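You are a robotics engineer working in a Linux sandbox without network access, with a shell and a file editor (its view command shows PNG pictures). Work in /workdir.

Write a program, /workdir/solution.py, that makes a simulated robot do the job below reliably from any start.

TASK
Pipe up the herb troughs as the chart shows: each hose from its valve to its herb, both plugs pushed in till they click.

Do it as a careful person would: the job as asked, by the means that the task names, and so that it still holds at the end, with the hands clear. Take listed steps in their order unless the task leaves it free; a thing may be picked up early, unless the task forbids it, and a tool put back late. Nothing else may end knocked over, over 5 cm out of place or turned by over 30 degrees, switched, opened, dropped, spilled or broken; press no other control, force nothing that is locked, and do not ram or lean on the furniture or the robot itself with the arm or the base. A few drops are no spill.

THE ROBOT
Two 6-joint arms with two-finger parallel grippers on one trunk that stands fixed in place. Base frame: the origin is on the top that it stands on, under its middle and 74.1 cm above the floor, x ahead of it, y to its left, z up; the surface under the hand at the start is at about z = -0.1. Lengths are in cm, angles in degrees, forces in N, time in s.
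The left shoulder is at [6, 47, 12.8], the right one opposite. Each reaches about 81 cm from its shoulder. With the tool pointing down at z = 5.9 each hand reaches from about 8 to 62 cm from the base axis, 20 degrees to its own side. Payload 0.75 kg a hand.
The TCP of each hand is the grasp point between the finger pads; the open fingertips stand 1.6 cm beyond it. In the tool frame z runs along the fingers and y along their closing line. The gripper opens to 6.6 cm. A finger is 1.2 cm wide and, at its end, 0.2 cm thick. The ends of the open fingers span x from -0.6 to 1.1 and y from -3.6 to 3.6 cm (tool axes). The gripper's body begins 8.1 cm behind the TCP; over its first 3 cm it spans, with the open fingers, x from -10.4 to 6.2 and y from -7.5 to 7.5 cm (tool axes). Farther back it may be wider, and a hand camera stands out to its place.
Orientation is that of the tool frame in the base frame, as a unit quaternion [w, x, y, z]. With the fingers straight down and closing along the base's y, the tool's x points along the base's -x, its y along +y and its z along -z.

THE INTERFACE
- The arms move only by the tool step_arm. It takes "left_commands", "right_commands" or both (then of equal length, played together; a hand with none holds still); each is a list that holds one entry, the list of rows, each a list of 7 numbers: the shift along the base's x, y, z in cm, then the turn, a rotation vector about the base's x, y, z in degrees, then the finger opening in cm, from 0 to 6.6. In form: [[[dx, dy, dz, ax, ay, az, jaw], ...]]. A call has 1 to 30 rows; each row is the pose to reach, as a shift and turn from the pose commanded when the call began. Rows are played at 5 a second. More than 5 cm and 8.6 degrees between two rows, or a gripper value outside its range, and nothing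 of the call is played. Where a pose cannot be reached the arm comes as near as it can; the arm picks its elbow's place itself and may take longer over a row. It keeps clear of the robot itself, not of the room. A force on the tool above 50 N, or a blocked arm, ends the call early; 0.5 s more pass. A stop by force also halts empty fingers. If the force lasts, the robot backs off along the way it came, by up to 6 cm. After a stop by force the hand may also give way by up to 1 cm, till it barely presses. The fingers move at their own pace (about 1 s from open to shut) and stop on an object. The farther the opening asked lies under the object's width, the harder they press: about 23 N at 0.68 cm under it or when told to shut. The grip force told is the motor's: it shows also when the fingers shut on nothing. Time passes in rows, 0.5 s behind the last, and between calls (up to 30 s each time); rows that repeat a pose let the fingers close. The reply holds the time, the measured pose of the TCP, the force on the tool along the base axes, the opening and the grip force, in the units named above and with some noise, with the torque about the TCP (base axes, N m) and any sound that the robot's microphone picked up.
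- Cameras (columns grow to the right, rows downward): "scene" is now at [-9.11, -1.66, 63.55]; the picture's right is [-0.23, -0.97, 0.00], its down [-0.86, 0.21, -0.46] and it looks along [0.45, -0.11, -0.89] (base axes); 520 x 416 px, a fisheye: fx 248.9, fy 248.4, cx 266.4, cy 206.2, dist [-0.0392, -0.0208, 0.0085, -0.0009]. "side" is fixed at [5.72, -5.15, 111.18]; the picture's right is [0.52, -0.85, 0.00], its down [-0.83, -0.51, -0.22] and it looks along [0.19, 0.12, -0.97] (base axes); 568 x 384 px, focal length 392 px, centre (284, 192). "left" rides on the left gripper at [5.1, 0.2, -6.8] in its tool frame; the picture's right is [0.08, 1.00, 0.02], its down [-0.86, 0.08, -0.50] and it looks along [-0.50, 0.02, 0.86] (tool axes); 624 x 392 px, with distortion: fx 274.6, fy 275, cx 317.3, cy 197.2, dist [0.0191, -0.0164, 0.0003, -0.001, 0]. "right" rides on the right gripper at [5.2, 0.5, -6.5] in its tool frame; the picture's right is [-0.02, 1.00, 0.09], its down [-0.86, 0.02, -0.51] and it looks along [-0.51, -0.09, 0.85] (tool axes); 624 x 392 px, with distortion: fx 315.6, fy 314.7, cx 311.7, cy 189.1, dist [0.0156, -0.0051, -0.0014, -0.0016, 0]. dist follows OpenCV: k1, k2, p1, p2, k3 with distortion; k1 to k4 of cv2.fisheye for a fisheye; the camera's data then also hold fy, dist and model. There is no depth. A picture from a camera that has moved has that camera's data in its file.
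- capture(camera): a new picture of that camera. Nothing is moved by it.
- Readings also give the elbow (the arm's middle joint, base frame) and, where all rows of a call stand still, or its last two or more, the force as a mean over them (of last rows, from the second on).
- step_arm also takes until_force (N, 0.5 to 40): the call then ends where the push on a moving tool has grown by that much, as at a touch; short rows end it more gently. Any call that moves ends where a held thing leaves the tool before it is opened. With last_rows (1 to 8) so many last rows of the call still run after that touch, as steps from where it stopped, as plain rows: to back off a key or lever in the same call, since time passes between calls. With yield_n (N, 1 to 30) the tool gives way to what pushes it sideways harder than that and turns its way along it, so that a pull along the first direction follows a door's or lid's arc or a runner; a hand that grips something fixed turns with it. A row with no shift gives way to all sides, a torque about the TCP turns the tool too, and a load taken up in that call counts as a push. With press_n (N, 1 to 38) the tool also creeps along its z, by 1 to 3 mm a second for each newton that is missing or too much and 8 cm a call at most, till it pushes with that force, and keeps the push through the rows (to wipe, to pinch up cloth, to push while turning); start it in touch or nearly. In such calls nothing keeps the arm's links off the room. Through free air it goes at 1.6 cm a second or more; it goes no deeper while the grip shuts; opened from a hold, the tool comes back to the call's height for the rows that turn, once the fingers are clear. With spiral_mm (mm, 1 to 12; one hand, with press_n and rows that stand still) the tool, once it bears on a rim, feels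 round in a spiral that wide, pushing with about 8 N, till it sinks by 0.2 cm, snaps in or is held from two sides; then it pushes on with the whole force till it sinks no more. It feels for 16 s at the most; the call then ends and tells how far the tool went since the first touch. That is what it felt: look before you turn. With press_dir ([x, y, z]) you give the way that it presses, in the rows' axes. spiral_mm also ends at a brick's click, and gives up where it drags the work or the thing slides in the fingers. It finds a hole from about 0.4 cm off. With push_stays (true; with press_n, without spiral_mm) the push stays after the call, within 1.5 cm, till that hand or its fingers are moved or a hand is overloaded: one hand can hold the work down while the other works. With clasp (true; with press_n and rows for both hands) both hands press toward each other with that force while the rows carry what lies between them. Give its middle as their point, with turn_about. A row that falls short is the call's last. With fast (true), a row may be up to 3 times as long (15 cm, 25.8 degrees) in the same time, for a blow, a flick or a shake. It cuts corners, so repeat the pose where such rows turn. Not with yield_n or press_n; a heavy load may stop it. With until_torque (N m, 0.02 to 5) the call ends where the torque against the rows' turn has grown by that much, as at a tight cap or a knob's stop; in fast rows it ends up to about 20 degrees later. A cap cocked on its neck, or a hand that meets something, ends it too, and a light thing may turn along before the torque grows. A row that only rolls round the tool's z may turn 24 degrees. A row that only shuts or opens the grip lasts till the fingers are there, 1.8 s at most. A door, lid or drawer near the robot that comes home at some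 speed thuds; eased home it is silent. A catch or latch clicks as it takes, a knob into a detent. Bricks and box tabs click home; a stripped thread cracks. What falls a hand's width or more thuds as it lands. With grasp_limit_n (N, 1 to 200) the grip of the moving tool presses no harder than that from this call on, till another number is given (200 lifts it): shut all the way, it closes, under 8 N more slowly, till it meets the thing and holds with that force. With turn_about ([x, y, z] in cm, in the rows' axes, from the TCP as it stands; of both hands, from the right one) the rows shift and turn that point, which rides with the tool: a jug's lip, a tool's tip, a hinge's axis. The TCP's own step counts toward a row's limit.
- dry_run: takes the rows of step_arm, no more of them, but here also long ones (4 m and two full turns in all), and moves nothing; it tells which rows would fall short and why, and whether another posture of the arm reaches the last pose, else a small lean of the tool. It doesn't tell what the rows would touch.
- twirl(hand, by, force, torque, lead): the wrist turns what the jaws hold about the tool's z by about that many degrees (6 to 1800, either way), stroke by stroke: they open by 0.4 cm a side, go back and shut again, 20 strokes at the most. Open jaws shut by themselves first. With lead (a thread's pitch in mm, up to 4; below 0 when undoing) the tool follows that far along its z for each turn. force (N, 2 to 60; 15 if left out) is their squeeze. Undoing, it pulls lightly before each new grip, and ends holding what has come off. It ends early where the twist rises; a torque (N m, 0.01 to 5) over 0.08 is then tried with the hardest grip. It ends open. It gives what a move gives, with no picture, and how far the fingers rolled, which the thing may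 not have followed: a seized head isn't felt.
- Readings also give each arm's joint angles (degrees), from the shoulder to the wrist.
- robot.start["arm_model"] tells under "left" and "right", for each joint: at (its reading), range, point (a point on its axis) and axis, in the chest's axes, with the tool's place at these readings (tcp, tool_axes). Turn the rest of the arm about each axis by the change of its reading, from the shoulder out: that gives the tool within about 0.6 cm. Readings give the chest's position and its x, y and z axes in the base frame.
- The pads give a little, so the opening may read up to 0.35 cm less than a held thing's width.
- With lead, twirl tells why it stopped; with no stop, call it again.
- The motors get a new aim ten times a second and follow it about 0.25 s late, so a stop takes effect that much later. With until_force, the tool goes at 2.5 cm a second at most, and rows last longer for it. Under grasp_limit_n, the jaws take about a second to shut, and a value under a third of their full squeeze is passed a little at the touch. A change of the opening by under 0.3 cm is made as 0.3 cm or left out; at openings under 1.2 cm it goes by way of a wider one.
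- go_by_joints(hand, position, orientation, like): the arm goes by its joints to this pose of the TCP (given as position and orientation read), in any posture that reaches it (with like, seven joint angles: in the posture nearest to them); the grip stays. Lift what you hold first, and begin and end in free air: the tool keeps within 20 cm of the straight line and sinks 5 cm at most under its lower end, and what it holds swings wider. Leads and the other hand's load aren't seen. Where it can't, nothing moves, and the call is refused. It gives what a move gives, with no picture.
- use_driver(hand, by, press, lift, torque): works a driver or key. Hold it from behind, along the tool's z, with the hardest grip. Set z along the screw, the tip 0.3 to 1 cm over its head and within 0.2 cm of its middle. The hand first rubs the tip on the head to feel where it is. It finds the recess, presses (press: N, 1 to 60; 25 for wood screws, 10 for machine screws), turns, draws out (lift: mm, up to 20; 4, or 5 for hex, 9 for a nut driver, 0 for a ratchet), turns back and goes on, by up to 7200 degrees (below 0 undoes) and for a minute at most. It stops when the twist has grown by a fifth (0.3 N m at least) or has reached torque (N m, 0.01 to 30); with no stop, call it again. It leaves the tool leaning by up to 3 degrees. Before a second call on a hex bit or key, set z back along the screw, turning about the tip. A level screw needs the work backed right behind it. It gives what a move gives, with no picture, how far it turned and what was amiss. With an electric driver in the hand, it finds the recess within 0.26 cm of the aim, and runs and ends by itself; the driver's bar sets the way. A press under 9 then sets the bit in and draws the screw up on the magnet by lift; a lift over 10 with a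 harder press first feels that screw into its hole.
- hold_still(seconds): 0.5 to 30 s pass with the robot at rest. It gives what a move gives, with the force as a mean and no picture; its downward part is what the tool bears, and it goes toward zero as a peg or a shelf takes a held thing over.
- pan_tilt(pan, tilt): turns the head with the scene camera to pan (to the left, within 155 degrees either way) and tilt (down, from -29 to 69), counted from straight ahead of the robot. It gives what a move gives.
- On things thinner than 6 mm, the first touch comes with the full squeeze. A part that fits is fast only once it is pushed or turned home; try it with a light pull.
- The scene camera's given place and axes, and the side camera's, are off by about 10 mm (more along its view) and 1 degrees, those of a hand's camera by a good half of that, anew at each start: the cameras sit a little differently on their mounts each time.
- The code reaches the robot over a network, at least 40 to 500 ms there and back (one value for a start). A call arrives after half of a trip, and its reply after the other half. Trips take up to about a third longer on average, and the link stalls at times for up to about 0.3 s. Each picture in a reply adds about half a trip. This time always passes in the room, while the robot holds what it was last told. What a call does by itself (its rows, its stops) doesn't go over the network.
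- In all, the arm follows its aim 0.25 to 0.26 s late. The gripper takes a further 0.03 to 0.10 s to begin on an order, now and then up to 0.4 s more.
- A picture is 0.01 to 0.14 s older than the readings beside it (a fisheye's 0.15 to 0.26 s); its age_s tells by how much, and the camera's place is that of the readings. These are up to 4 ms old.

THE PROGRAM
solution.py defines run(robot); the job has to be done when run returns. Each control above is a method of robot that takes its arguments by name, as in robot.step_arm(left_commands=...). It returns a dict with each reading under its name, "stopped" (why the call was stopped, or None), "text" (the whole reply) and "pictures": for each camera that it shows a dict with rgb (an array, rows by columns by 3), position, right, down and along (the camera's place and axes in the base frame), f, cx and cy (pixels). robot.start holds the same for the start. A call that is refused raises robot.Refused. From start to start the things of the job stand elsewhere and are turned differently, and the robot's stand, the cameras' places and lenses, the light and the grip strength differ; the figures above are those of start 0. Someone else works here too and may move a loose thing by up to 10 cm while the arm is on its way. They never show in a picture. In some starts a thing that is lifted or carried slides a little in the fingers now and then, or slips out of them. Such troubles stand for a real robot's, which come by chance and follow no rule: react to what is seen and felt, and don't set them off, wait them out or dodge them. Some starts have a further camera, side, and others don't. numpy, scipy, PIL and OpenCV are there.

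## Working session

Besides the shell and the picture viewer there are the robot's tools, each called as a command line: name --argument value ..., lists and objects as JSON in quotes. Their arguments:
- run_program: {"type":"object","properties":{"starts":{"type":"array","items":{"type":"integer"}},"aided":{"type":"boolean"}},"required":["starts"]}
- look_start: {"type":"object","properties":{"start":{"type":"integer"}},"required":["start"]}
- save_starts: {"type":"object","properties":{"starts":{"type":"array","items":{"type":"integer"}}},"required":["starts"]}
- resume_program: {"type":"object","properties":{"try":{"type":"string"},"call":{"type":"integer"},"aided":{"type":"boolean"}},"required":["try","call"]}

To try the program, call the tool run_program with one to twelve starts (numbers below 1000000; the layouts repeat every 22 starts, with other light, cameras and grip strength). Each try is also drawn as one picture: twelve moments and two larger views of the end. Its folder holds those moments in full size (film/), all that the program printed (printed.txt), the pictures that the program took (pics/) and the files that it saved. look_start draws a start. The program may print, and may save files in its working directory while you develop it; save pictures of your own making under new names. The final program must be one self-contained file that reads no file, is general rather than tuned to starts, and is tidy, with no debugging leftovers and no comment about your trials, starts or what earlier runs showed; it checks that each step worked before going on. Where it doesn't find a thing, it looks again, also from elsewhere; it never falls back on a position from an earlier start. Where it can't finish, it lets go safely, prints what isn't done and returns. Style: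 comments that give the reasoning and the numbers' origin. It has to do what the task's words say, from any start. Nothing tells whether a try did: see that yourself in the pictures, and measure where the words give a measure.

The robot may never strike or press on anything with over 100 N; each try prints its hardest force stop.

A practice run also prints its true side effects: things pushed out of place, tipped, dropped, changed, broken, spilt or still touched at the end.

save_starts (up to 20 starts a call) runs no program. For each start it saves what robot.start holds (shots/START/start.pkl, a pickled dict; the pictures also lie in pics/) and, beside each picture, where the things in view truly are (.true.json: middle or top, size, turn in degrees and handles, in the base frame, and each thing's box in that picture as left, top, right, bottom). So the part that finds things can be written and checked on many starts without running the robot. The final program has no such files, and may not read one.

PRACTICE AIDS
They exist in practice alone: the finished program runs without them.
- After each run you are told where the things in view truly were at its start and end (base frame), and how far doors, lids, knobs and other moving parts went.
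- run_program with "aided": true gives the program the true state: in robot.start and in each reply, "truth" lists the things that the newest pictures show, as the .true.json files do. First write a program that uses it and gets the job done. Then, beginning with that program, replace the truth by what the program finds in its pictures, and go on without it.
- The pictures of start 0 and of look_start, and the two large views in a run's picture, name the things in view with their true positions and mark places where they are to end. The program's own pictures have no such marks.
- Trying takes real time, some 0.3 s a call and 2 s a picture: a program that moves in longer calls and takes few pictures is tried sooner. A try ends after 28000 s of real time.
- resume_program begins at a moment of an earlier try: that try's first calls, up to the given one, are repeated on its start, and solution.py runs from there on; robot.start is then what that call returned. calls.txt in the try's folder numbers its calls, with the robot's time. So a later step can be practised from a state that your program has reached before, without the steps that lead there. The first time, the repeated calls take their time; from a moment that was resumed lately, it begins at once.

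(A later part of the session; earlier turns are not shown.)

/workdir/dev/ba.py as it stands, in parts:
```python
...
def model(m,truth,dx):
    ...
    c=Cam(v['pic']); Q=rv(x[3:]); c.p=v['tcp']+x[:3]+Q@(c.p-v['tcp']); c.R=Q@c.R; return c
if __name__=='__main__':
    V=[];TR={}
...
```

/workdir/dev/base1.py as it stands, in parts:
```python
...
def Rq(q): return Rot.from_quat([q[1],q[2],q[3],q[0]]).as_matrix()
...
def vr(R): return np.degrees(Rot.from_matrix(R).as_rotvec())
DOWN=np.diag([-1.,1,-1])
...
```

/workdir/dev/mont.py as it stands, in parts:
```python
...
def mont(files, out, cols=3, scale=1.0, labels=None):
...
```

View /workdir/view/a.png

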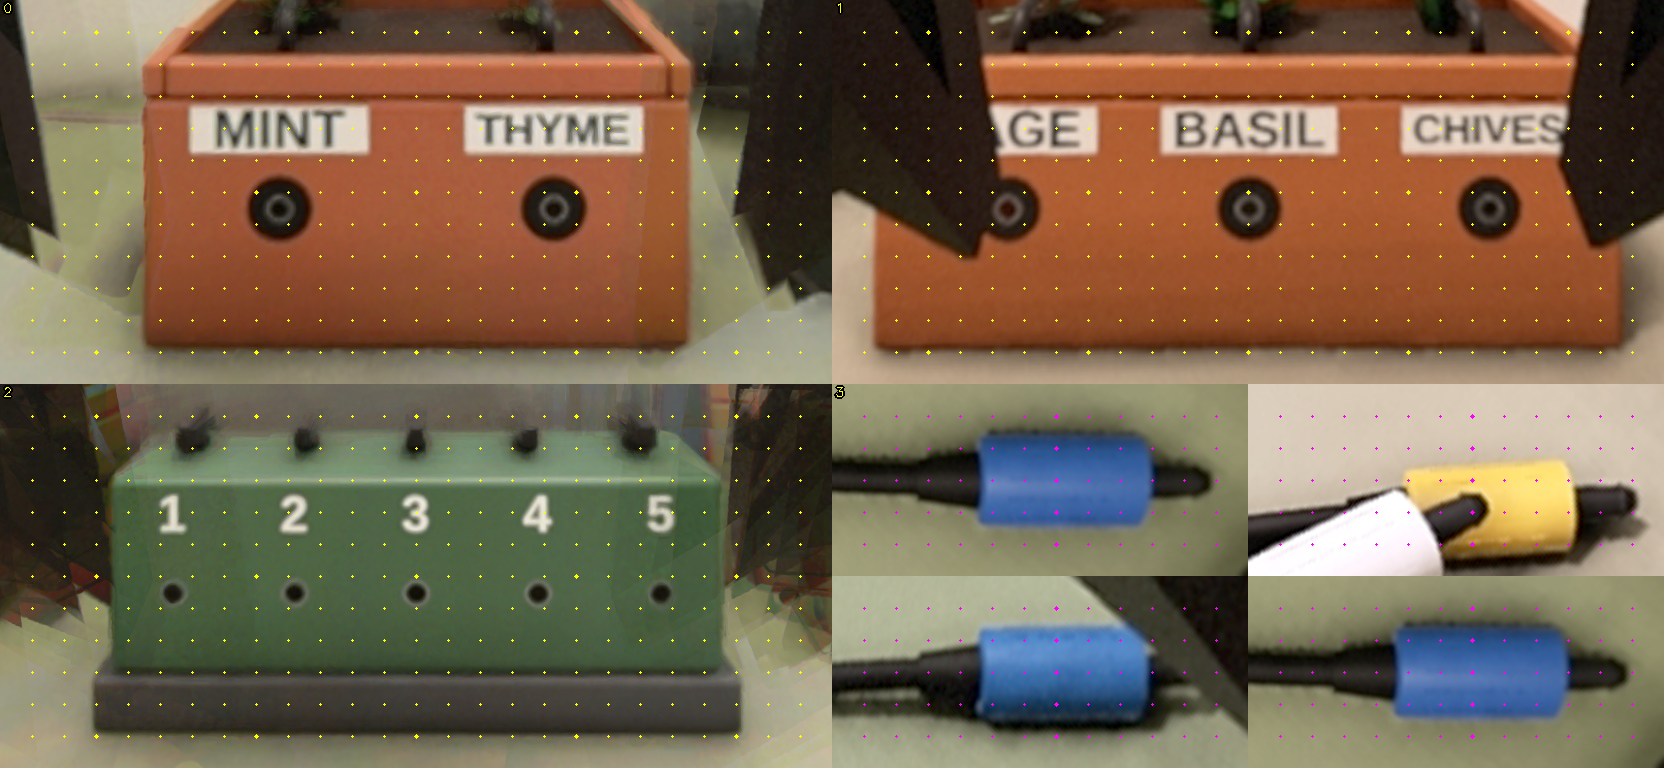

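```bash
cd /workdir
python3 - <<'EOF'
import sys; sys.path.insert(0,'/workdir/dev')
from base1 import *
for n in ('left','right'):
    P=[]
    for s in range(40):
        d=pickle.load(open(f'shots/{s}/start.pkl','rb')); R=Rq(d[n+'_orientation']); pic=d['pictures'][n]; a=pic['along']@R
        P.append([*d[n+'_position'],*((pic['position']-d[n+'_position'])@R),np.degrees(np.arctan2(-a[0],a[2])),pic['f'],*pic['rgb'].shape[:2],d[n+'_opening']])
        if np.linalg.norm(vr(R@DOWN.T))>3: print(s,n,d[n+'_position'],vr(R@DOWN.T),d[n+'_joint angles'])
    print(np.min(P,0),np.max(P,0))
EOF
mkdir -p parts; cat > parts/10_base.py <<'EOF'
import itertools

import cv2
import numpy as np
from scipy import ndimage
from scipy.optimize import least_squares, linear_sum_assignment
from scipy.spatial.transform import Rotation

# ---------------------------------------------------------------------------
# Dimensions (cm), measured on rectified pictures of the parts. All parts share
# one size factor of a few percent, which is estimated while surveying.
# ---------------------------------------------------------------------------
BODY_R, BODY_HALF = 0.715, 1.325    # the plug's coloured barrel
SPIGOT_R, TIP = 0.25, 2.275         # TIP: barrel's middle to the spigot's end
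SPIGOT = TIP - BODY_HALF
SLEEVE_R, SLEEVE_END_R = 0.45, 0.33  # the black sleeve, as long as the spigot
HOSE_R = 0.25
SOCKET_Z, LABEL_Z = 4.5, 6.95       # above the table, on all three boxes
RING_R, DISC_R = 0.385, 0.975       # a socket's grey ring; a trough's black disc
LABEL_HALF = (2.8, 0.75)
FACE = 4.62                         # a box's middle to its front face

UP = np.array([0.0, 0.0, 1.0])
TOOL_DOWN = np.diag([-1.0, 1.0, -1.0])
FINGER_END = 1.6                    # fingertips beyond the TCP
JAW_OPEN = 6.6


class Setback(Exception):
    """A step did not work; the caller makes the hand safe and tries anew."""


def turn(vector):
    """Rotation matrix of a rotation vector in degrees."""
    return cv2.Rodrigues(np.radians(np.asarray(vector, float)))[0]


def turn_of(matrix):
    return np.degrees(Rotation.from_matrix(matrix).as_rotvec())


def square_up(matrix):
    """The rotation nearest to a matrix of rounded axes."""
    u, _, vt = np.linalg.svd(matrix)
    return u @ vt


def norm(v):
    return np.linalg.norm(v, axis=-1)


def unit(v):
    return v / (norm(v)[..., None] + 1e-12)


def wrap(angle):
    return (angle + 180.0) % 360.0 - 180.0


def heading(yaw, pitch=0.0):
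    yaw, pitch = np.radians(yaw), np.radians(pitch)
    return np.array([np.cos(yaw) * np.cos(pitch), np.sin(yaw) * np.cos(pitch), np.sin(pitch)])


def yaw_of(v):
    return np.degrees(np.arctan2(v[1], v[0]))


def pitch_of(v):
    return np.degrees(np.arctan2(v[2], norm(v[:2])))


def attitude(yaw, tilt, roll=0.0):
    """Tool axes for a level plug that points along yaw: the fingers lean
    forward by tilt, and the whole hand is rolled about the plug."""
    return turn([0, 0, yaw]) @ turn([roll, 0, 0]) @ turn([0, -tilt, 0]) @ TOOL_DOWN


EOF
cat > parts/20_arm.py <<'EOF'
# ---------------------------------------------------------------------------
# The arms
# ---------------------------------------------------------------------------
class Chain:
    """Kinematics of one arm, from the robot's own arm model."""

    JOINTS = [0, 1, 3, 4, 5, 6]     # the model's third entry is a locked joint

    def __init__(self, model, chest):
        self.at = np.array(model["at"])[self.JOINTS]
        self.range = np.array(model["range"])[self.JOINTS]
        self.points = np.array(model["point"])[self.JOINTS] + chest
        self.axes = unit(np.array(model["axis"])[self.JOINTS])
        self.tcp = np.array(model["tcp"]) + chest
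        self.tool = square_up(np.array(model["tool_axes"]).T)

    def links(self, q):
        """TCP, tool axes, and each joint's point and axis."""
        rot, shift = np.eye(3), np.zeros(3)
        points, axes = np.empty((6, 3)), np.empty((6, 3))
        for k in range(6):
            points[k], axes[k] = rot @ self.points[k] + shift, rot @ self.axes[k]
            rot = rot @ turn(self.axes[k] * (q[k] - self.at[k]))
            shift = points[k] - rot @ self.points[k]
        return rot @ self.tcp + shift, rot @ self.tool, points, axes

    def pose(self, q):
        return self.links(q)[:2]

    def solve(self, p, rot, q):
        """Joint angles near q that give the pose, or None if there are none."""
        q = np.array(q, float)
        for _ in range(25):
            tcp, tool, points, axes = self.links(q)
            error = np.r_[p - tcp, np.degrees(cv2.Rodrigues(rot @ tool.T)[0].ravel())]
            if abs(error).max() < 2e-3:
                return q
            jac = np.vstack([np.radians(np.cross(axes, tcp - points).T), axes.T])
            step = np.linalg.solve(jac.T @ jac + 1e-5 * np.eye(6), jac.T @ error)
            q += step * min(1.0, 25.0 / abs(step).max())
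        return None


class Arm:
    """Moves one soft arm.

    A joint only starts to move once its command leads it by a friction angle,
    which is over a degree at the shoulder: a centimetre at the fingers. These
    leads are measured on every move, for each joint and direction, and added
    to the next command.
    """

    ROW_CM, ROW_DEG, ROWS = 3.0, 7.0, 28    # within step_arm's 5 cm, 8.6 deg, 30 rows
    FRICTION = np.array([0.2, 1.1, 0.5, 0.2, 0.3, 0.15])    # first guess, from joint steps

    def __init__(self, robot, name):
        self.robot, self.name = robot, name
        self.side = 1 if name == "left" else -1
        self.chain = Chain(robot.start["arm_model"][name], np.array(robot.start["chest position"]))
        self.lead = {1: self.FRICTION.copy(), -1: -self.FRICTION}
        self.skew = np.eye(3)       # true tool axes = skew @ axes as read
        self.heard = []
        self.read(robot.start)
        self.aim = (self.p, self.rot_read)
        self.jaw = min(self.opening, JAW_OPEN)

    @property
    def rot(self):
        return self.skew @ self.rot_read

    def read(self, reply):
        w, x, y, z = reply[self.name + "_orientation"]
        self.rot_read = Rotation.from_quat([x, y, z, w]).as_matrix()
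        self.p = np.array(reply[self.name + "_position"], float)
        self.force = np.array(reply.get(self.name + "_mean force", reply[self.name + "_contact_force"]))
        self.opening = reply[self.name + "_opening"]
        # The pose is told more finely than the joint angles, so refine them by it.
        coarse = np.array(reply[self.name + "_joint angles"], float)[Chain.JOINTS]
        fine = self.chain.solve(self.p, self.rot_read, coarse)
        self.q = coarse if fine is None else fine
        if reply.get("heard"):
            self.heard.append(str(reply["heard"]))

    def command(self, poses, pace=1.0, rest=2):
        """Commands straight lines through the poses (axes as read), then rests."""
        rows, (p0, r0) = [], self.aim
        for p1, r1 in poses:
            spin = turn_of(r1 @ r0.T)
            n = max(1, int(np.ceil(max(norm(p1 - p0) / self.ROW_CM, norm(spin) / self.ROW_DEG) / pace)))
            rows += [(p0 + (p1 - p0) * k / n, turn(spin * k / n) @ r0) for k in range(1, n + 1)]
            p0, r0 = p1, r1
        rows += [(p0, r0)] * rest
        while rows:
            p0, r0 = self.aim
            # A row's turn counts from the call's start and must stay under half a turn.
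            part = list(itertools.takewhile(lambda row: norm(turn_of(row[1] @ r0.T)) < 150, rows[:self.ROWS]))
            rows = rows[len(part):]
            table = [[*map(float, p - p0), *map(float, turn_of(r @ r0.T)), float(self.jaw)] for p, r in part]
            reply = self.robot.step_arm(**{self.name + "_commands": [table]})
            self.read(reply)
            self.aim = part[-1]
            if reply["stopped"]:
                self.aim = (self.p, self.rot_read)
                raise Setback(f"the {self.name} arm {reply['stopped']}")

    def anchor(self):
        """Sets the commanded pose to a known one: step_arm only takes changes."""
        x, y, z, w = Rotation.from_matrix(self.aim[1]).as_quat()
        like = np.insert(self.q, 2, 0.0)
        self.read(self.robot.go_by_joints(hand=self.name, position=self.aim[0].tolist(),
                                          orientation=[w, x, y, z], like=like.tolist()))

    def move(self, p, rot, via=(), pace=1.0):
        """Goes to a pose (true axes) in one go, allowing for the joints' friction."""
        poses = [(np.array(a, float), self.skew.T @ b) for a, b in (*via, (p, rot))]
        q = before = self.q
        p0, r0 = self.p, self.rot_read
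        for p1, r1 in poses:
            spin = turn_of(r1 @ r0.T)
            n = max(1, int(max(norm(p1 - p0) / 3.0, norm(spin) / 12.0)))
            for k in range(1, n + 1):
                before, q = q, self.chain.solve(p0 + (p1 - p0) * k / n, turn(spin * k / n) @ r0, q)
                if q is None:
                    raise Setback(f"a pose is out of the {self.name} arm's reach")
            p0, r0 = p1, r1
        # What counts is the way each joint turns on the last stretch. One that
        # is to stay where it is keeps the lead that it has now.
        start, way = self.q, q - before
        lead = np.where(way > 0, self.lead[1], self.lead[-1])
        commanded = self.chain.solve(*self.aim, start)
        if commanded is not None:
            idle = abs(q - start) < 0.04
            lead = np.where(idle, np.clip(commanded - start, self.lead[-1], self.lead[1]), lead)
        self.command(poses[:-1] + [self.chain.pose(q + lead)], pace)
        seen = np.clip(q + lead - self.q, -3 * self.FRICTION - 1, 3 * self.FRICTION + 1)
        for sign in (1, -1):
            slid = (sign * way > 0) & (sign * (self.q - before) > 0.1)
            stuck = sign * (seen - self.lead[sign]) > 0
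            self.lead[sign] += np.where(slid | stuck, 0.7 * (seen - self.lead[sign]), 0.0)

    def settle(self, p, rot, within=0.1, tries=4):
        for _ in range(tries):
            if norm(self.p - p) < within and norm(turn_of(self.rot @ rot.T)) < 1.5:
                break
            self.move(p, rot, pace=0.3)

    def set_jaw(self, jaw):
        self.jaw = jaw
        self.command([], rest=4)


EOF
cat > dev/devlog.py <<'EOF'

# ---- dev logging
import pickle as _pk, time as _tm, traceback as _tb
np.set_printoptions(suppress=True,linewidth=200,precision=2)
LOG=[]
class Spy:
    def __init__(s,r):
        s.r=r; s.start=r.start; s.Refused=r.Refused; s.truth=r.start.get('truth',[]); s.n=0; s.t=0
    def __getattr__(s,k):
        def f(**kw):
            s.n+=1
            o=getattr(s.r,k)(**kw); s.truth=o.get('truth',s.truth); s.t=o.get('time',s.t)
            LOG.append(dict(n=s.n,call=k,kw=kw,o={a:b for a,b in o.items() if a!='text'})); return o
        return f
def run(robot):
    global SPY
    SPY=Spy(robot)
    try: test(SPY)
    except Exception: print(_tb.format_exc())
    _pk.dump(dict(start=dict(robot.start),log=LOG),open('log.pkl','wb')); print(' '*3000)
EOF
cat > dev/build.sh <<'EOF'
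#!/bin/bash
cd /workdir; cat parts/*.py > dev/sol.py
if [ -n "$1" ]; then cat dev/sol.py $* dev/devlog.py > solution.py; else cp dev/sol.py solution.py; fi
python3 -m py_compile solution.py
EOF
chmod +x dev/build.sh
cat > dev/t_ctl.py <<'EOF'
def test(robot):
    arms=[Arm(robot,'left'),Arm(robot,'right')]; rng=np.random.default_rng(0)
    for A in arms:
        A.move([32,A.side*38,28],attitude(0,10)); print(A.p); A.anchor(); print(A.p,A.aim[0])
    for A,p,R,yaw in ((arms[0],[43,6,14],attitude(0,25,-10),0),(arms[1],[45,-25,16],attitude(-60,20),-60)):
        p=np.array(p,float); A.move(p,R); print('first',A.p-p)
        for k in range(10):
            t=p+rng.normal(size=3)*.4; s=''
            for i in range(4):
                A.move(t,R,pace=.3); s+=f'{A.p-t} '
            print(s,turn_of(A.rot@R.T))
        print(A.lead)
        for k in range(4):
            A.move(p-5*heading(yaw),R); s=''
            for d in (3.5,2.5,1.7,1,.5,0):
                t=p-d*heading(yaw)+rng.normal(size=3)*.03*d; A.move(t,R,pace=.3); s+=f'{(A.p-t)@turn([0,0,yaw])} '
            print(s)
        A.move([32,A.side*38,28],attitude(0,10))
EOF
dev/build.sh dev/t_ctl.py
```

```text
[ 26.97   8.53  22.93   4.36  -0.94  -6.77  29.93 239.1  392.   624.     6.59] [ 42.01  32.61  31.23   5.6    0.39  -6.13  40.18 311.1  392.   624.     6.61]
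[ 27.   -18.57  22.92   4.38  -0.29  -6.85  29.93 242.2  392.   624.     6.59] [ 34.7   -4.67  29.58   5.72   0.94  -6.2   39.91 319.5  392.   624.     6.61]
```

run_program --starts '[2]'

```text
start 2: the program ran to its end; ended at 201 s after 144 calls; force stops 0; side effects: none; picture: runs/009_start2/film.png
truly, at the start (base frame, cm): drip hose with red plugs middle [14.9, 21.9, -0.2]; red hose plug middle [26.4, 28.2, 0.0], turned -84.0 degrees; red hose plug middle [26.8, 14.7, 0.1], turned -109.0 degrees; drip hose with blue plugs middle [26.5, 14.4, -0.3]; blue hose plug middle [36.8, 18.5, 0.0], turned -91.0 degrees; blue hose plug middle [39.1, 14.4, 0.0], turned -69.0 degrees; drip hose with yellow plugs middle [23.3, 3.3, -0.3]; yellow hose plug middle [35.9, 5.2, 0.0], turned -107.0 degrees; yellow hose plug middle [33.4, -4.7, 0.0], turned -105.0 degrees; drip hose with white plugs middle [27.6, -24.9, -0.2]; white hose plug middle [32.6, -12.3, 0.0], turned -49.0 degrees; white hose plug middle [42.9, -26.9, 0.0], turned -71.0 degrees; drip hose with orange plugs middle [25.5, -38.7, -0.3]; orange hose plug middle [32.3, -25.9, 0.0], turned -54.0 degrees; orange hose plug middle [39.4, -41.0, 0.0], turned -71.0 degrees; long herb trough middle [51.7, -29.0, 6.0], turned -101.0 degrees
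truly, at the end (base frame, cm): drip hose with red plugs middle [14.9, 21.9, -0.2]; red hose plug middle [26.4, 28.2, 0.0], turned -84.0 degrees; red hose plug middle [26.8, 14.7, 0.1], turned -109.0 degrees; drip hose with blue plugs middle [26.5, 14.4, -0.3]; blue hose plug middle [36.8, 18.5, 0.0], turned -91.0 degrees; blue hose plug middle [39.1, 14.4, 0.0], turned -69.0 degrees; drip hose with yellow plugs middle [23.3, 3.3, -0.3]; yellow hose plug middle [35.9, 5.2, 0.0], turned -107.0 degrees; yellow hose plug middle [33.4, -4.7, 0.0], turned -105.0 degrees; drip hose with white plugs middle [27.6, -24.9, -0.2]; white hose plug middle [32.6, -12.3, 0.0], turned -49.0 degrees; white hose plug middle [42.9, -26.9, 0.0], turned -71.0 degrees; drip hose with orange plugs middle [25.5, -38.7, -0.3]; orange hose plug middle [32.3, -25.9, 0.0], turned -54.0 degrees; orange hose plug middle [39.4, -41.0, 0.0], turned -71.0 degrees; long herb trough middle [51.7, -29.0, 6.0], turned -101.0 degrees
```

```bash
cd /workdir; sed 's/  */ /g' $(ls -d runs/* | tail -1)/printed.txt
```

```text
[31.83 38.31 28.61]
[31.79 38.13 28.08] [31.71 38.14 28.25]
[ 31.92 -37.94 28.45]
[ 31.85 -38.06 27.74] [ 31.71 -38.14 28.25]
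first [-0.32 -0.25 -1.52]
[-0.27 -0.19 -1.27] [-0.09 -0.09 -0.78] [-0.25 0.26 -0.81] [-0.01 0.19 -0.17] [ 0.53 0.06 -0.23]
[-0.22 -0.28 -0.35] [ 0.01 -0.13 0.08] [-0.06 0.09 -0.12] [0.1 0.02 0.09] [ 0.14 -0.17 -0.05]
[-0.08 0.12 -0.1 ] [-0. -0.04 -0.42] [0.12 0.02 0.05] [0.04 0.13 0.04] [ 0.21 -0.02 0.18]
[0.01 0.01 0.03] [-0. 0.04 -0.02] [-0.08 -0.07 -0.18] [ 0.01 -0.09 0.34] [-0.31 -0.18 -0.15]
[ 0.02 0.03 -0.18] [-0.03 0.02 -0.14] [-0.01 -0. 0.06] [-0.01 -0. 0.06] [ 0.04 -0.04 -0.09]
[-0.02 0.02 -0.09] [ 0.08 -0.08 -0.07] [0.04 0.01 0.03] [ 0.06 -0.08 0.08] [ 0.03 -0.29 -0.07]
[ 0.03 -0.03 0.01] [ 0.03 -0.03 0.01] [0.01 0.07 0.07] [ 0.01 0.08 -0.32] [ 0.26 0.08 -0.05]
[-0.03 0.07 0.04] [ 0.05 -0.23 0.08] [-0.19 0.09 -0.31] [-0.14 0.06 0.06] [-0.02 0.2 0.11]
[-0.07 0.08 -0.04] [0.06 0.01 0.13] [0.06 0.01 0.13] [0.05 0.05 0.06] [ 0.17 0.06 -0.19]
[-0.12 0.17 -0.11] [-0.02 -0.02 -0.02] [ 0.02 -0.12 0. ] [ 0.02 -0.01 -0.02] [ 0.03 0.18 -0.11]
{1: array([ 0.17, -0.12, -0.19, 0.14, -0.07, 0.05]), -1: array([-0.11, -2.33, -0.99, -0.07, -0.13, -0.01])}
[-0.02 0.07 -0.14] [ 0.03 -0.18 0. ] [-0.02 -0.04 0.02] [ 0.03 -0.06 -0.02] [-0.07 -0.04 0.08] [-0.08 0.09 0. ] 
[ 0.03 -0.2 -0.01] [ 0.03 0.06 -0.05] [ 0.07 -0.01 -0.03] [ 0.09 -0.07 -0.02] [-0.06 -0.02 -0.04] [-0.06 0.01 -0.08] 
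[0.07 0.11 0.04] [-0. -0. 0.14] [ 0.04 -0.02 0.04] [ 0.03 -0.07 -0.02] [ 0.05 -0.06 0.01] [ 0.01 -0.05 -0.01] 
[0.03 0.06 0.09] [ 0.03 -0.01 -0.07] [-0.01 -0.04 0.06] [-0.04 0.08 -0.07] [-0.09 0.03 -0.02] [-0.07 0.18 -0.01] 
first [ 0. 0.2 -1.19]
[-0.35 -0.14 -1.47] [ 0.08 0.01 -0.42] [ 0.01 -0.05 -0.07] [ 0.03 -0.01 -0.04] [-0.04 0.21 0.01]
[-0.03 -0.07 -0.34] [-0.05 -0.03 0.08] [-0.05 -0.02 -0.2 ] [ 0. -0. -0.03] [ 0.04 -0.1 0.07]
[-0.03 -0.01 -0.09] [0.03 0.09 0.06] [0.03 0.02 0.08] [-0.11 -0.15 -0.2 ] [-0.36 0.52 -0.16]
[0.07 0.03 0.16] [0.09 0. 0.11] [ 0.03 -0.01 0.07] [-0.01 -0.01 -0.06] [0.01 0.31 0. ]
[-0.01 0.06 -0.05] [ 0. 0.05 -0.05] [ 0.02 -0.01 0.07] [ 0.06 -0.07 0.08] [ 0.11 -0.01 -0.04]
[-0. -0.01 -0.01] [-0. -0.01 -0.01] [-0. -0.01 -0.01] [-0. -0.01 -0.01] [-0. 0.05 0.04]
[-0.09 0. -0.16] [-0.04 -0.01 -0.04] [-0.04 -0.01 -0.04] [ 0.01 -0.03 0.04] [ 0.04 -0.1 0.07]
[-0.17 0.04 0.05] [ 0.03 0. -0.03] [ 0.06 0.02 -0.03] [ 0. -0.03 -0.02] [-0.14 0.26 -0. ]
[0.1 0.03 0.31] [ 0.01 0.03 -0. ] [-0.05 0.04 -0.08] [-0.03 0.03 -0.07] [-0. 0.05 0.04]
[-0.05 -0.06 0.06] [-0.03 -0.08 0.07] [ 0. 0.02 -0.12] [-0.08 0.02 0.01] [ 0.07 0.4 -0.01]
{1: array([ 0.09, -0.05, -0.22, -0.2 , 0.21, 0.14]), -1: array([-0.07, -2.13, -0.78, -0.33, -0.16, 0.1 ])}
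[-0.06 0.11 -0.06] [-0.05 0.03 0.03] [-0.05 0.03 0.02] [-0. -0.01 0.06] [-0.01 -0.06 -0. ] [-0.03 0.01 0.01] 
[ 0.06 0. -0.07] [ 0.11 0. -0.03] [0.04 0.06 0.03] [-0.09 0.03 -0.01] [ 0.02 -0. -0.03] [-0.08 -0.04 0.07] 
[ 0.1 -0.02 -0.01] [ 0.08 -0.03 0.09] [ 0.04 -0. 0.05] [ 0.04 0.03 -0.02] [-0.02 0.04 -0.03] [-0.06 -0.04 -0.04] 
[-0.02 -0.08 -0.01] [ 0.01 0.01 -0.02] [-0.05 0.09 0.04] [-0.05 0.06 0.03] [0. 0.08 0.04] [-0.02 -0.02 -0.02] 
 
```

```bash
cd /workdir; python3 - <<'EOF'
s=open('parts/20_arm.py').read()
a=s.index('class Arm:'); b=s.index('    def __init__(self, robot, name)')
s=s[:a]+'''class Friction:
    """Learns by how much each joint's command has to lead the joint.

    A joint only moves once its command leads it by a friction angle, over a
    degree at the shoulder, and it sags with its load by as much again: each is
    a centimetre at the fingers. One Kalman filter per joint fits
    lead = way * (a + b * load) + c * load + d to every move that is made.
    """

    # Starting values (degrees) from stepping each joint to and fro.
    STICK = np.array([0.15, 1.1, 0.4, 0.12, 0.15, 0.05])
    SAG = np.array([0.0, 0.6, 0.5, 0.0, 0.0, 0.0])

    def __init__(self, chain):
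        self.chain = chain
        self.state = np.c_[self.STICK, np.zeros(6), self.SAG, np.zeros(6)]
        self.cov = np.array([np.diag(np.square([0.3 * k, 0.3 * k, 0.6, 0.2])) for k in self.STICK])

    def terms(self, q, way):
        _, _, points, axes = self.chain.links(q)
        load = np.cross(axes, points[5] - points)[:, 2] / 50.0    # about 1 at full stretch
        return np.c_[way, way * abs(load), load, np.ones(6)]

    def lead(self, q, way):
        return (self.terms(q, way) * self.state).sum(axis=1)

    def learn(self, q, way, lead, usable, travel):
        for j, h in enumerate(self.terms(q, way)):
            self.cov[j, 3, 3] += 0.05 ** 2 + (0.01 * travel) ** 2
            if usable[j]:
                gain = self.cov[j] @ h / (h @ self.cov[j] @ h + 0.12 ** 2)
                self.state[j] += gain * np.clip(lead[j] - h @ self.state[j], -1.5, 1.5)
                self.cov[j] -= np.outer(gain, h @ self.cov[j])


class Arm:
    """Moves one soft arm and keeps its latest readings."""

    ROW_CM, ROW_DEG, ROWS = 3.0, 7.0, 28    # within step_arm's 5 cm, 8.6 deg, 30 rows

'''+s[b:]
s=s.replace("self.lead = {1: self.FRICTION.copy(), -1: -self.FRICTION}","self.friction = Friction(self.chain)")
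a=s.index('        start, way = self.q, q - before'); b=s.index('    def settle')
s=s[:a]+'''        start, way = self.q, np.where(q > before, 1.0, -1.0)
        lead = needed = self.friction.lead(q, way)
        commanded = self.chain.solve(*self.aim, start)
        if commanded is not None and not via:
            lead = np.where(abs(q - start) < 0.04, commanded - start, needed)
        self.command(poses[:-1] + [self.chain.pose(q + lead)], pace)
        if free:
            seen = q + lead - self.q
            usable = (way * (self.q - before) > 0.1) | (way * (seen - needed) > 0)
            self.friction.learn(self.q, way, seen, usable, abs(q - start)[:3].max())

'''+s[b:]
s=s.replace('''via=(), pace=1.0):
        """Goes to a pose (true axes) in one go, allowing for the joints' friction."""''','''via=(), pace=1.0, free=True):
        """Goes to a pose (true axes) in one go, allowing for the joints' friction.
        Only moves that end in free air tell anything about that friction."""''')
open('parts/20_arm.py','w').write(s)
EOF
cat > parts/30_view.py <<'EOF'
# ---------------------------------------------------------------------------
# Pictures, and fitting models to the edges in them
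# ---------------------------------------------------------------------------
class View:
    """A picture with its camera. rot's columns are right, down and along."""

    def __init__(self, picture):
        self.rgb = np.asarray(picture["rgb"], np.float32)
        self.p = np.array(picture["position"], float)
        self.rot = square_up(np.array([picture["right"], picture["down"], picture["along"]], float).T)
        self.f = np.array([picture["f"], picture.get("fy", picture["f"])], float)
        self.centre = np.array([picture["cx"], picture["cy"]], float)
        self.dist = np.array(picture.get("dist", np.zeros(5)), float)
        self.fisheye = picture.get("model") == "fisheye"
        self.clear = np.ones(self.rgb.shape[:2], np.float32)    # 0 where a finger hides the room

    def project(self, points):
        c = (np.asarray(points, float) - self.p) @ self.rot
        xy = c[..., :2] / np.maximum(c[..., 2:], 1e-2)
        r2, k = (xy ** 2).sum(axis=-1, keepdims=True), self.dist
        if self.fisheye:
            r = np.sqrt(r2) + 1e-9
            t = np.arctan(r)
            xy = xy * t * (1 + k[0] * t ** 2 + k[1] * t ** 4 + k[2] * t ** 6 + k[3] * t ** 8) / r
        else:
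            r2 = np.minimum(r2, 3.0)    # beyond the picture the polynomial would fold back
            shear = np.clip(xy, -2, 2) @ k[[3, 2]]
            xy = xy * (1 + k[0] * r2 + k[1] * r2 ** 2 + k[4] * r2 ** 3 + 2 * shear[..., None]) + r2 * k[[3, 2]]
        return xy * self.f + self.centre

    def rays(self, pixels):
        matrix = np.array([[self.f[0], 0, self.centre[0]], [0, self.f[1], self.centre[1]], [0, 0, 1]])
        undistort = cv2.fisheye.undistortPoints if self.fisheye else cv2.undistortPoints
        xy = undistort(np.array(pixels, float).reshape(-1, 1, 2), matrix, self.dist).reshape(-1, 2)
        return unit(np.c_[xy, np.ones(len(xy))] @ self.rot.T)

    def on_level(self, pixels, z):
        rays = self.rays(pixels)
        return self.p + rays * ((z - self.p[2]) / np.minimum(rays[:, 2:], -1e-3))

    def sample(self, image, points):
        return pixels_at(image, self.project(points))

    def fill(self, points, grow=0):
        """Mask of the points' convex hull in the picture."""
        mask = np.zeros(self.rgb.shape[:2], np.uint8)
        corners = np.clip(self.project(points), -5000, 5000).round().astype(np.int32)
        cv2.fillConvexPoly(mask, cv2.convexHull(corners), 1)
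        return widen(mask, grow)


def pixels_at(image, uv):
    """The image at subpixel places, zero outside it."""
    uv = np.asarray(uv, np.float32)
    rows = uv.reshape(uv.shape[0] if uv.ndim > 2 else 1, -1, 2)
    return cv2.remap(image, rows, None, cv2.INTER_LINEAR).reshape(uv.shape[:-1] + image.shape[2:])


def widen(mask, by):
    disc = cv2.getStructuringElement(cv2.MORPH_ELLIPSE, (2 * by + 1, 2 * by + 1))
    return cv2.dilate(mask.astype(np.uint8), disc) > 0


def blur(image, sigma):
    return cv2.GaussianBlur(np.asarray(image, np.float32), (0, 0), sigma)


def hsv(rgb):
    """Hue (-60 to 300, so that red is not split), saturation and value."""
    h, s, v = np.moveaxis(cv2.cvtColor(np.asarray(rgb, np.float32), cv2.COLOR_RGB2HSV), -1, 0)
    return (h + 60) % 360 - 60, s, v


def tint(rgb, colour, ground):
    """1 on the colour and 0 on the ground, in shadow too, and on black."""
    own = colour - unit(ground) * (colour @ unit(ground))
    return (rgb @ (own / (own @ own + 1e-6))).astype(np.float32)


def likeness(a, b):
    """Normalised correlation of two patches."""
    a, b = a - a.mean(), b - b.mean()
    return float((a * b).sum() / np.sqrt((a * a).sum() * (b * b).sum() + 1e-9))


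def line_edge(feature, a, b, outward, n):
    """Edges are (feature, points, tangents, outward directions); the named
    feature image falls when it crosses them outward."""
    a, b = np.array(a, float), np.array(b, float)
    points = a + np.linspace(0, 1, n)[:, None] * (b - a)
    return feature, points, np.tile(unit(b - a), (n, 1)), np.tile(np.array(outward, float), (n, 1))


def arc_edge(feature, centre, u, v, radius, degrees):
    cos, sin = np.cos(np.radians(degrees))[:, None], np.sin(np.radians(degrees))[:, None]
    outward = cos * u + sin * v
    return feature, centre + radius * outward, cos * v - sin * u, outward


def fit_edges(view, model, features, x, prior, sigma, reaches, masked=True):
    """Moves a model's parameters x until its edges lie on the picture's.

    model(x) lists edges. features maps their names to images in which a proper
    edge is a step of about 1. Each round looks as many pixels to either side as
    reaches says. Returns x, the share of the visible edge points that were met
    within a pixel, and the share of all points that are visible.
    """
    def places(values):
        return view.project(np.vstack([edge[1] for edge in model(values)]))

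    x = np.array(x, float)
    clear = view.clear if masked else np.ones_like(view.clear)
    for reach in reaches:
        offsets = np.arange(-reach - 2, reach + 2.01, 0.5)
        found, normals, strength, visible = [], [], [], []
        for name, points, tangents, outward in model(x):
            uv = view.project(points)
            normal = unit(view.project(points + 0.01 * tangents) - uv)[:, ::-1] * [1, -1]
            normal *= np.sign(((view.project(points + 0.01 * outward) - uv) * normal).sum(axis=1))[:, None]
            track = uv[:, None] + offsets[:, None] * normal[:, None]
            fall = -2 * ndimage.gaussian_filter1d(pixels_at(features[name], track), 1.4, axis=1, order=1)
            k = 3 + (fall * np.exp(-0.5 * (offsets / reach) ** 2))[:, 3:-3].argmax(axis=1)
            low, peak, high = (fall[np.arange(len(k)), k + d] for d in (-1, 0, 1))
            fine = np.clip(0.5 * (high - low) / np.maximum(2 * peak - low - high, 1e-6), -1, 1)
            found.append(uv + (offsets[k] + 0.5 * fine)[:, None] * normal)
            normals.append(normal)
            strength.append(peak)
            visible.append(pixels_at(clear, track).min(axis=1) > 0.99)
        found, normals, visible = np.vstack(found), np.vstack(normals), np.concatenate(visible)
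        # A sharp unit step falls by about 0.35 a pixel; grain by under 0.03.
        weight = np.clip((np.concatenate(strength) - 0.03) / 0.09, 0, 1) * visible

        def misses(values):
            return ((places(values) - found) * normals).sum(axis=1)

        for _ in range(3):
            miss = misses(x)
            jac = np.array([(misses(x + 1e-3 * e) - miss) / 1e-3 for e in np.eye(len(x))]).T
            w = weight / (1 + (miss / (0.35 * reach)) ** 2)
            x -= np.linalg.solve(jac.T @ (jac * w[:, None]) + np.diag(1 / np.square(sigma)),
                                 jac.T @ (w * miss) + (x - prior) / np.square(sigma))
    met = (abs(misses(x)) < 1.0) & (weight > 0.2)
    return x, met.sum() / max(visible.sum(), 1), visible.mean()


EOF
dev/build.sh; cat > dev/cal_finger.py <<'EOF'
import sys,pickle; sys.path.insert(0,'/workdir/dev')
from sol import *; from mont import mont
np.set_printoptions(suppress=True,linewidth=200,precision=2)
def toolview(o,last,n):
    v=View(o['pictures'][n]); w,x,y,z=last[n+'_orientation']; R=Rotation.from_quat([x,y,z,w]).as_matrix()
    v.p=(v.p-last[n+'_position'])@R; v.rot=R.T@v.rot; return v
def edges(d,m,op):
    out=[]
    for s in (1,-1):
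        y=op/2+0.05; heel=np.array([m[0],s*y,m[6]])+d; toe=np.array([m[1],s*y,m[6]])+d; back=heel+[0,s*m[2],0]
        out+=[line_edge('dark',.85*heel+.15*toe,.15*heel+.85*toe,[0,-s,0],8),line_edge('dark',toe+.15*np.array([m[3],0,-1]),toe+1.5*np.array([m[3],0,-1]),[0,-s,0],12),
              line_edge('dark',back+.1*np.array([m[5],s*m[4],-1]),back+1.8*np.array([m[5],s*m[4],-1]),[1,0,1],14),line_edge('dark',.7*heel+.3*back,.3*heel+.7*back,[1,0,1],4)]
    return out
if __name__=='__main__':
  V=[]
  for s in range(40):
    d=pickle.load(open(f'shots/{s}/start.pkl','rb'))
    for n in('left','right'): V.append([toolview(d,d,n),6.6,np.zeros(3),0])
  m=np.array([.6,-.6,.2,-.2,.5,.2,1.6])
  for it in range(5):
    X=[]
    for e in V:
        v=e[0]; dark=np.clip((90-v.rgb.max(2))/70,0,1)
        if it<2:
            best=[]
            E=edges(np.zeros(3),m,6.6); P=np.vstack([k[1] for k in E]); O=np.vstack([k[3] for k in E])
            D=np.array(list(itertools.product(np.arange(-1.2,1.21,.1),np.arange(-1.2,1.21,.1),np.arange(-1.6,1.61,.2))))@v.rot.T
            sc=(v.sample(dark,P-.1*O+D[:,None])-v.sample(dark,P+.1*O+D[:,None])).mean(1); e[2]=D[sc.argmax()]
        x,q,_=fit_edges(v,lambda x:edges(x[:3],x[3:],6.6),{'dark':dark},np.r_[e[2],m],np.r_[0,0,0,m],[.6,.6,.6,.001,.3,.1,.3,.3,.001,.001],(8,4,2))
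        e[2]=x[:3]; e[3]=q
        if q>.75: X.append(np.r_[x,x[:3]@v.rot])
    X=np.array(X); m=np.median(X,0)[3:10]; print(len(X),np.median(X,0),X.std(0))
  ims=[]
  for v,op,d,q in V[:12]:
    i=v.rgb[...,::-1].astype(np.uint8).copy()
    for k in edges(d,m,op):
        for u in v.project(k[1]): cv2.circle(i,tuple(u.round().astype(int).tolist()),1,(0,255,0))
    ims.append(i[90:290,100:524])
  mont(ims,'view/a.png',4,1)
EOF
python3 dev/cal_finger.py
```

```text
60 [ 0.14 -0.08  0.17  0.6  -0.4   0.17 -0.17  0.44  0.2   1.6  -0.09 -0.2   0.07] [0.48 0.4  0.62 0.   0.02 0.03 0.03 0.03 0.   0.   0.4  0.3  0.73]
61 [ 0.14 -0.07  0.18  0.6  -0.4   0.16 -0.16  0.44  0.2   1.6  -0.09 -0.21  0.1 ] [0.48 0.42 0.61 0.   0.02 0.03 0.03 0.03 0.   0.   0.41 0.3  0.72]
62 [ 0.16 -0.07  0.17  0.6  -0.4   0.15 -0.17  0.44  0.2   1.6  -0.08 -0.21  0.08] [0.48 0.43 0.62 0.   0.02 0.03 0.03 0.03 0.   0.   0.43 0.3  0.73]
62 [ 0.16 -0.07  0.17  0.6  -0.4   0.15 -0.17  0.44  0.2   1.6  -0.08 -0.21  0.08] [0.48 0.43 0.62 0.   0.02 0.03 0.03 0.03 0.   0.   0.43 0.3  0.73]
62 [ 0.16 -0.07  0.17  0.6  -0.4   0.15 -0.17  0.44  0.2   1.6  -0.08 -0.21  0.08] [0.48 0.43 0.62 0.   0.02 0.03 0.03 0.03 0.   0.   0.43 0.3  0.73]
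```

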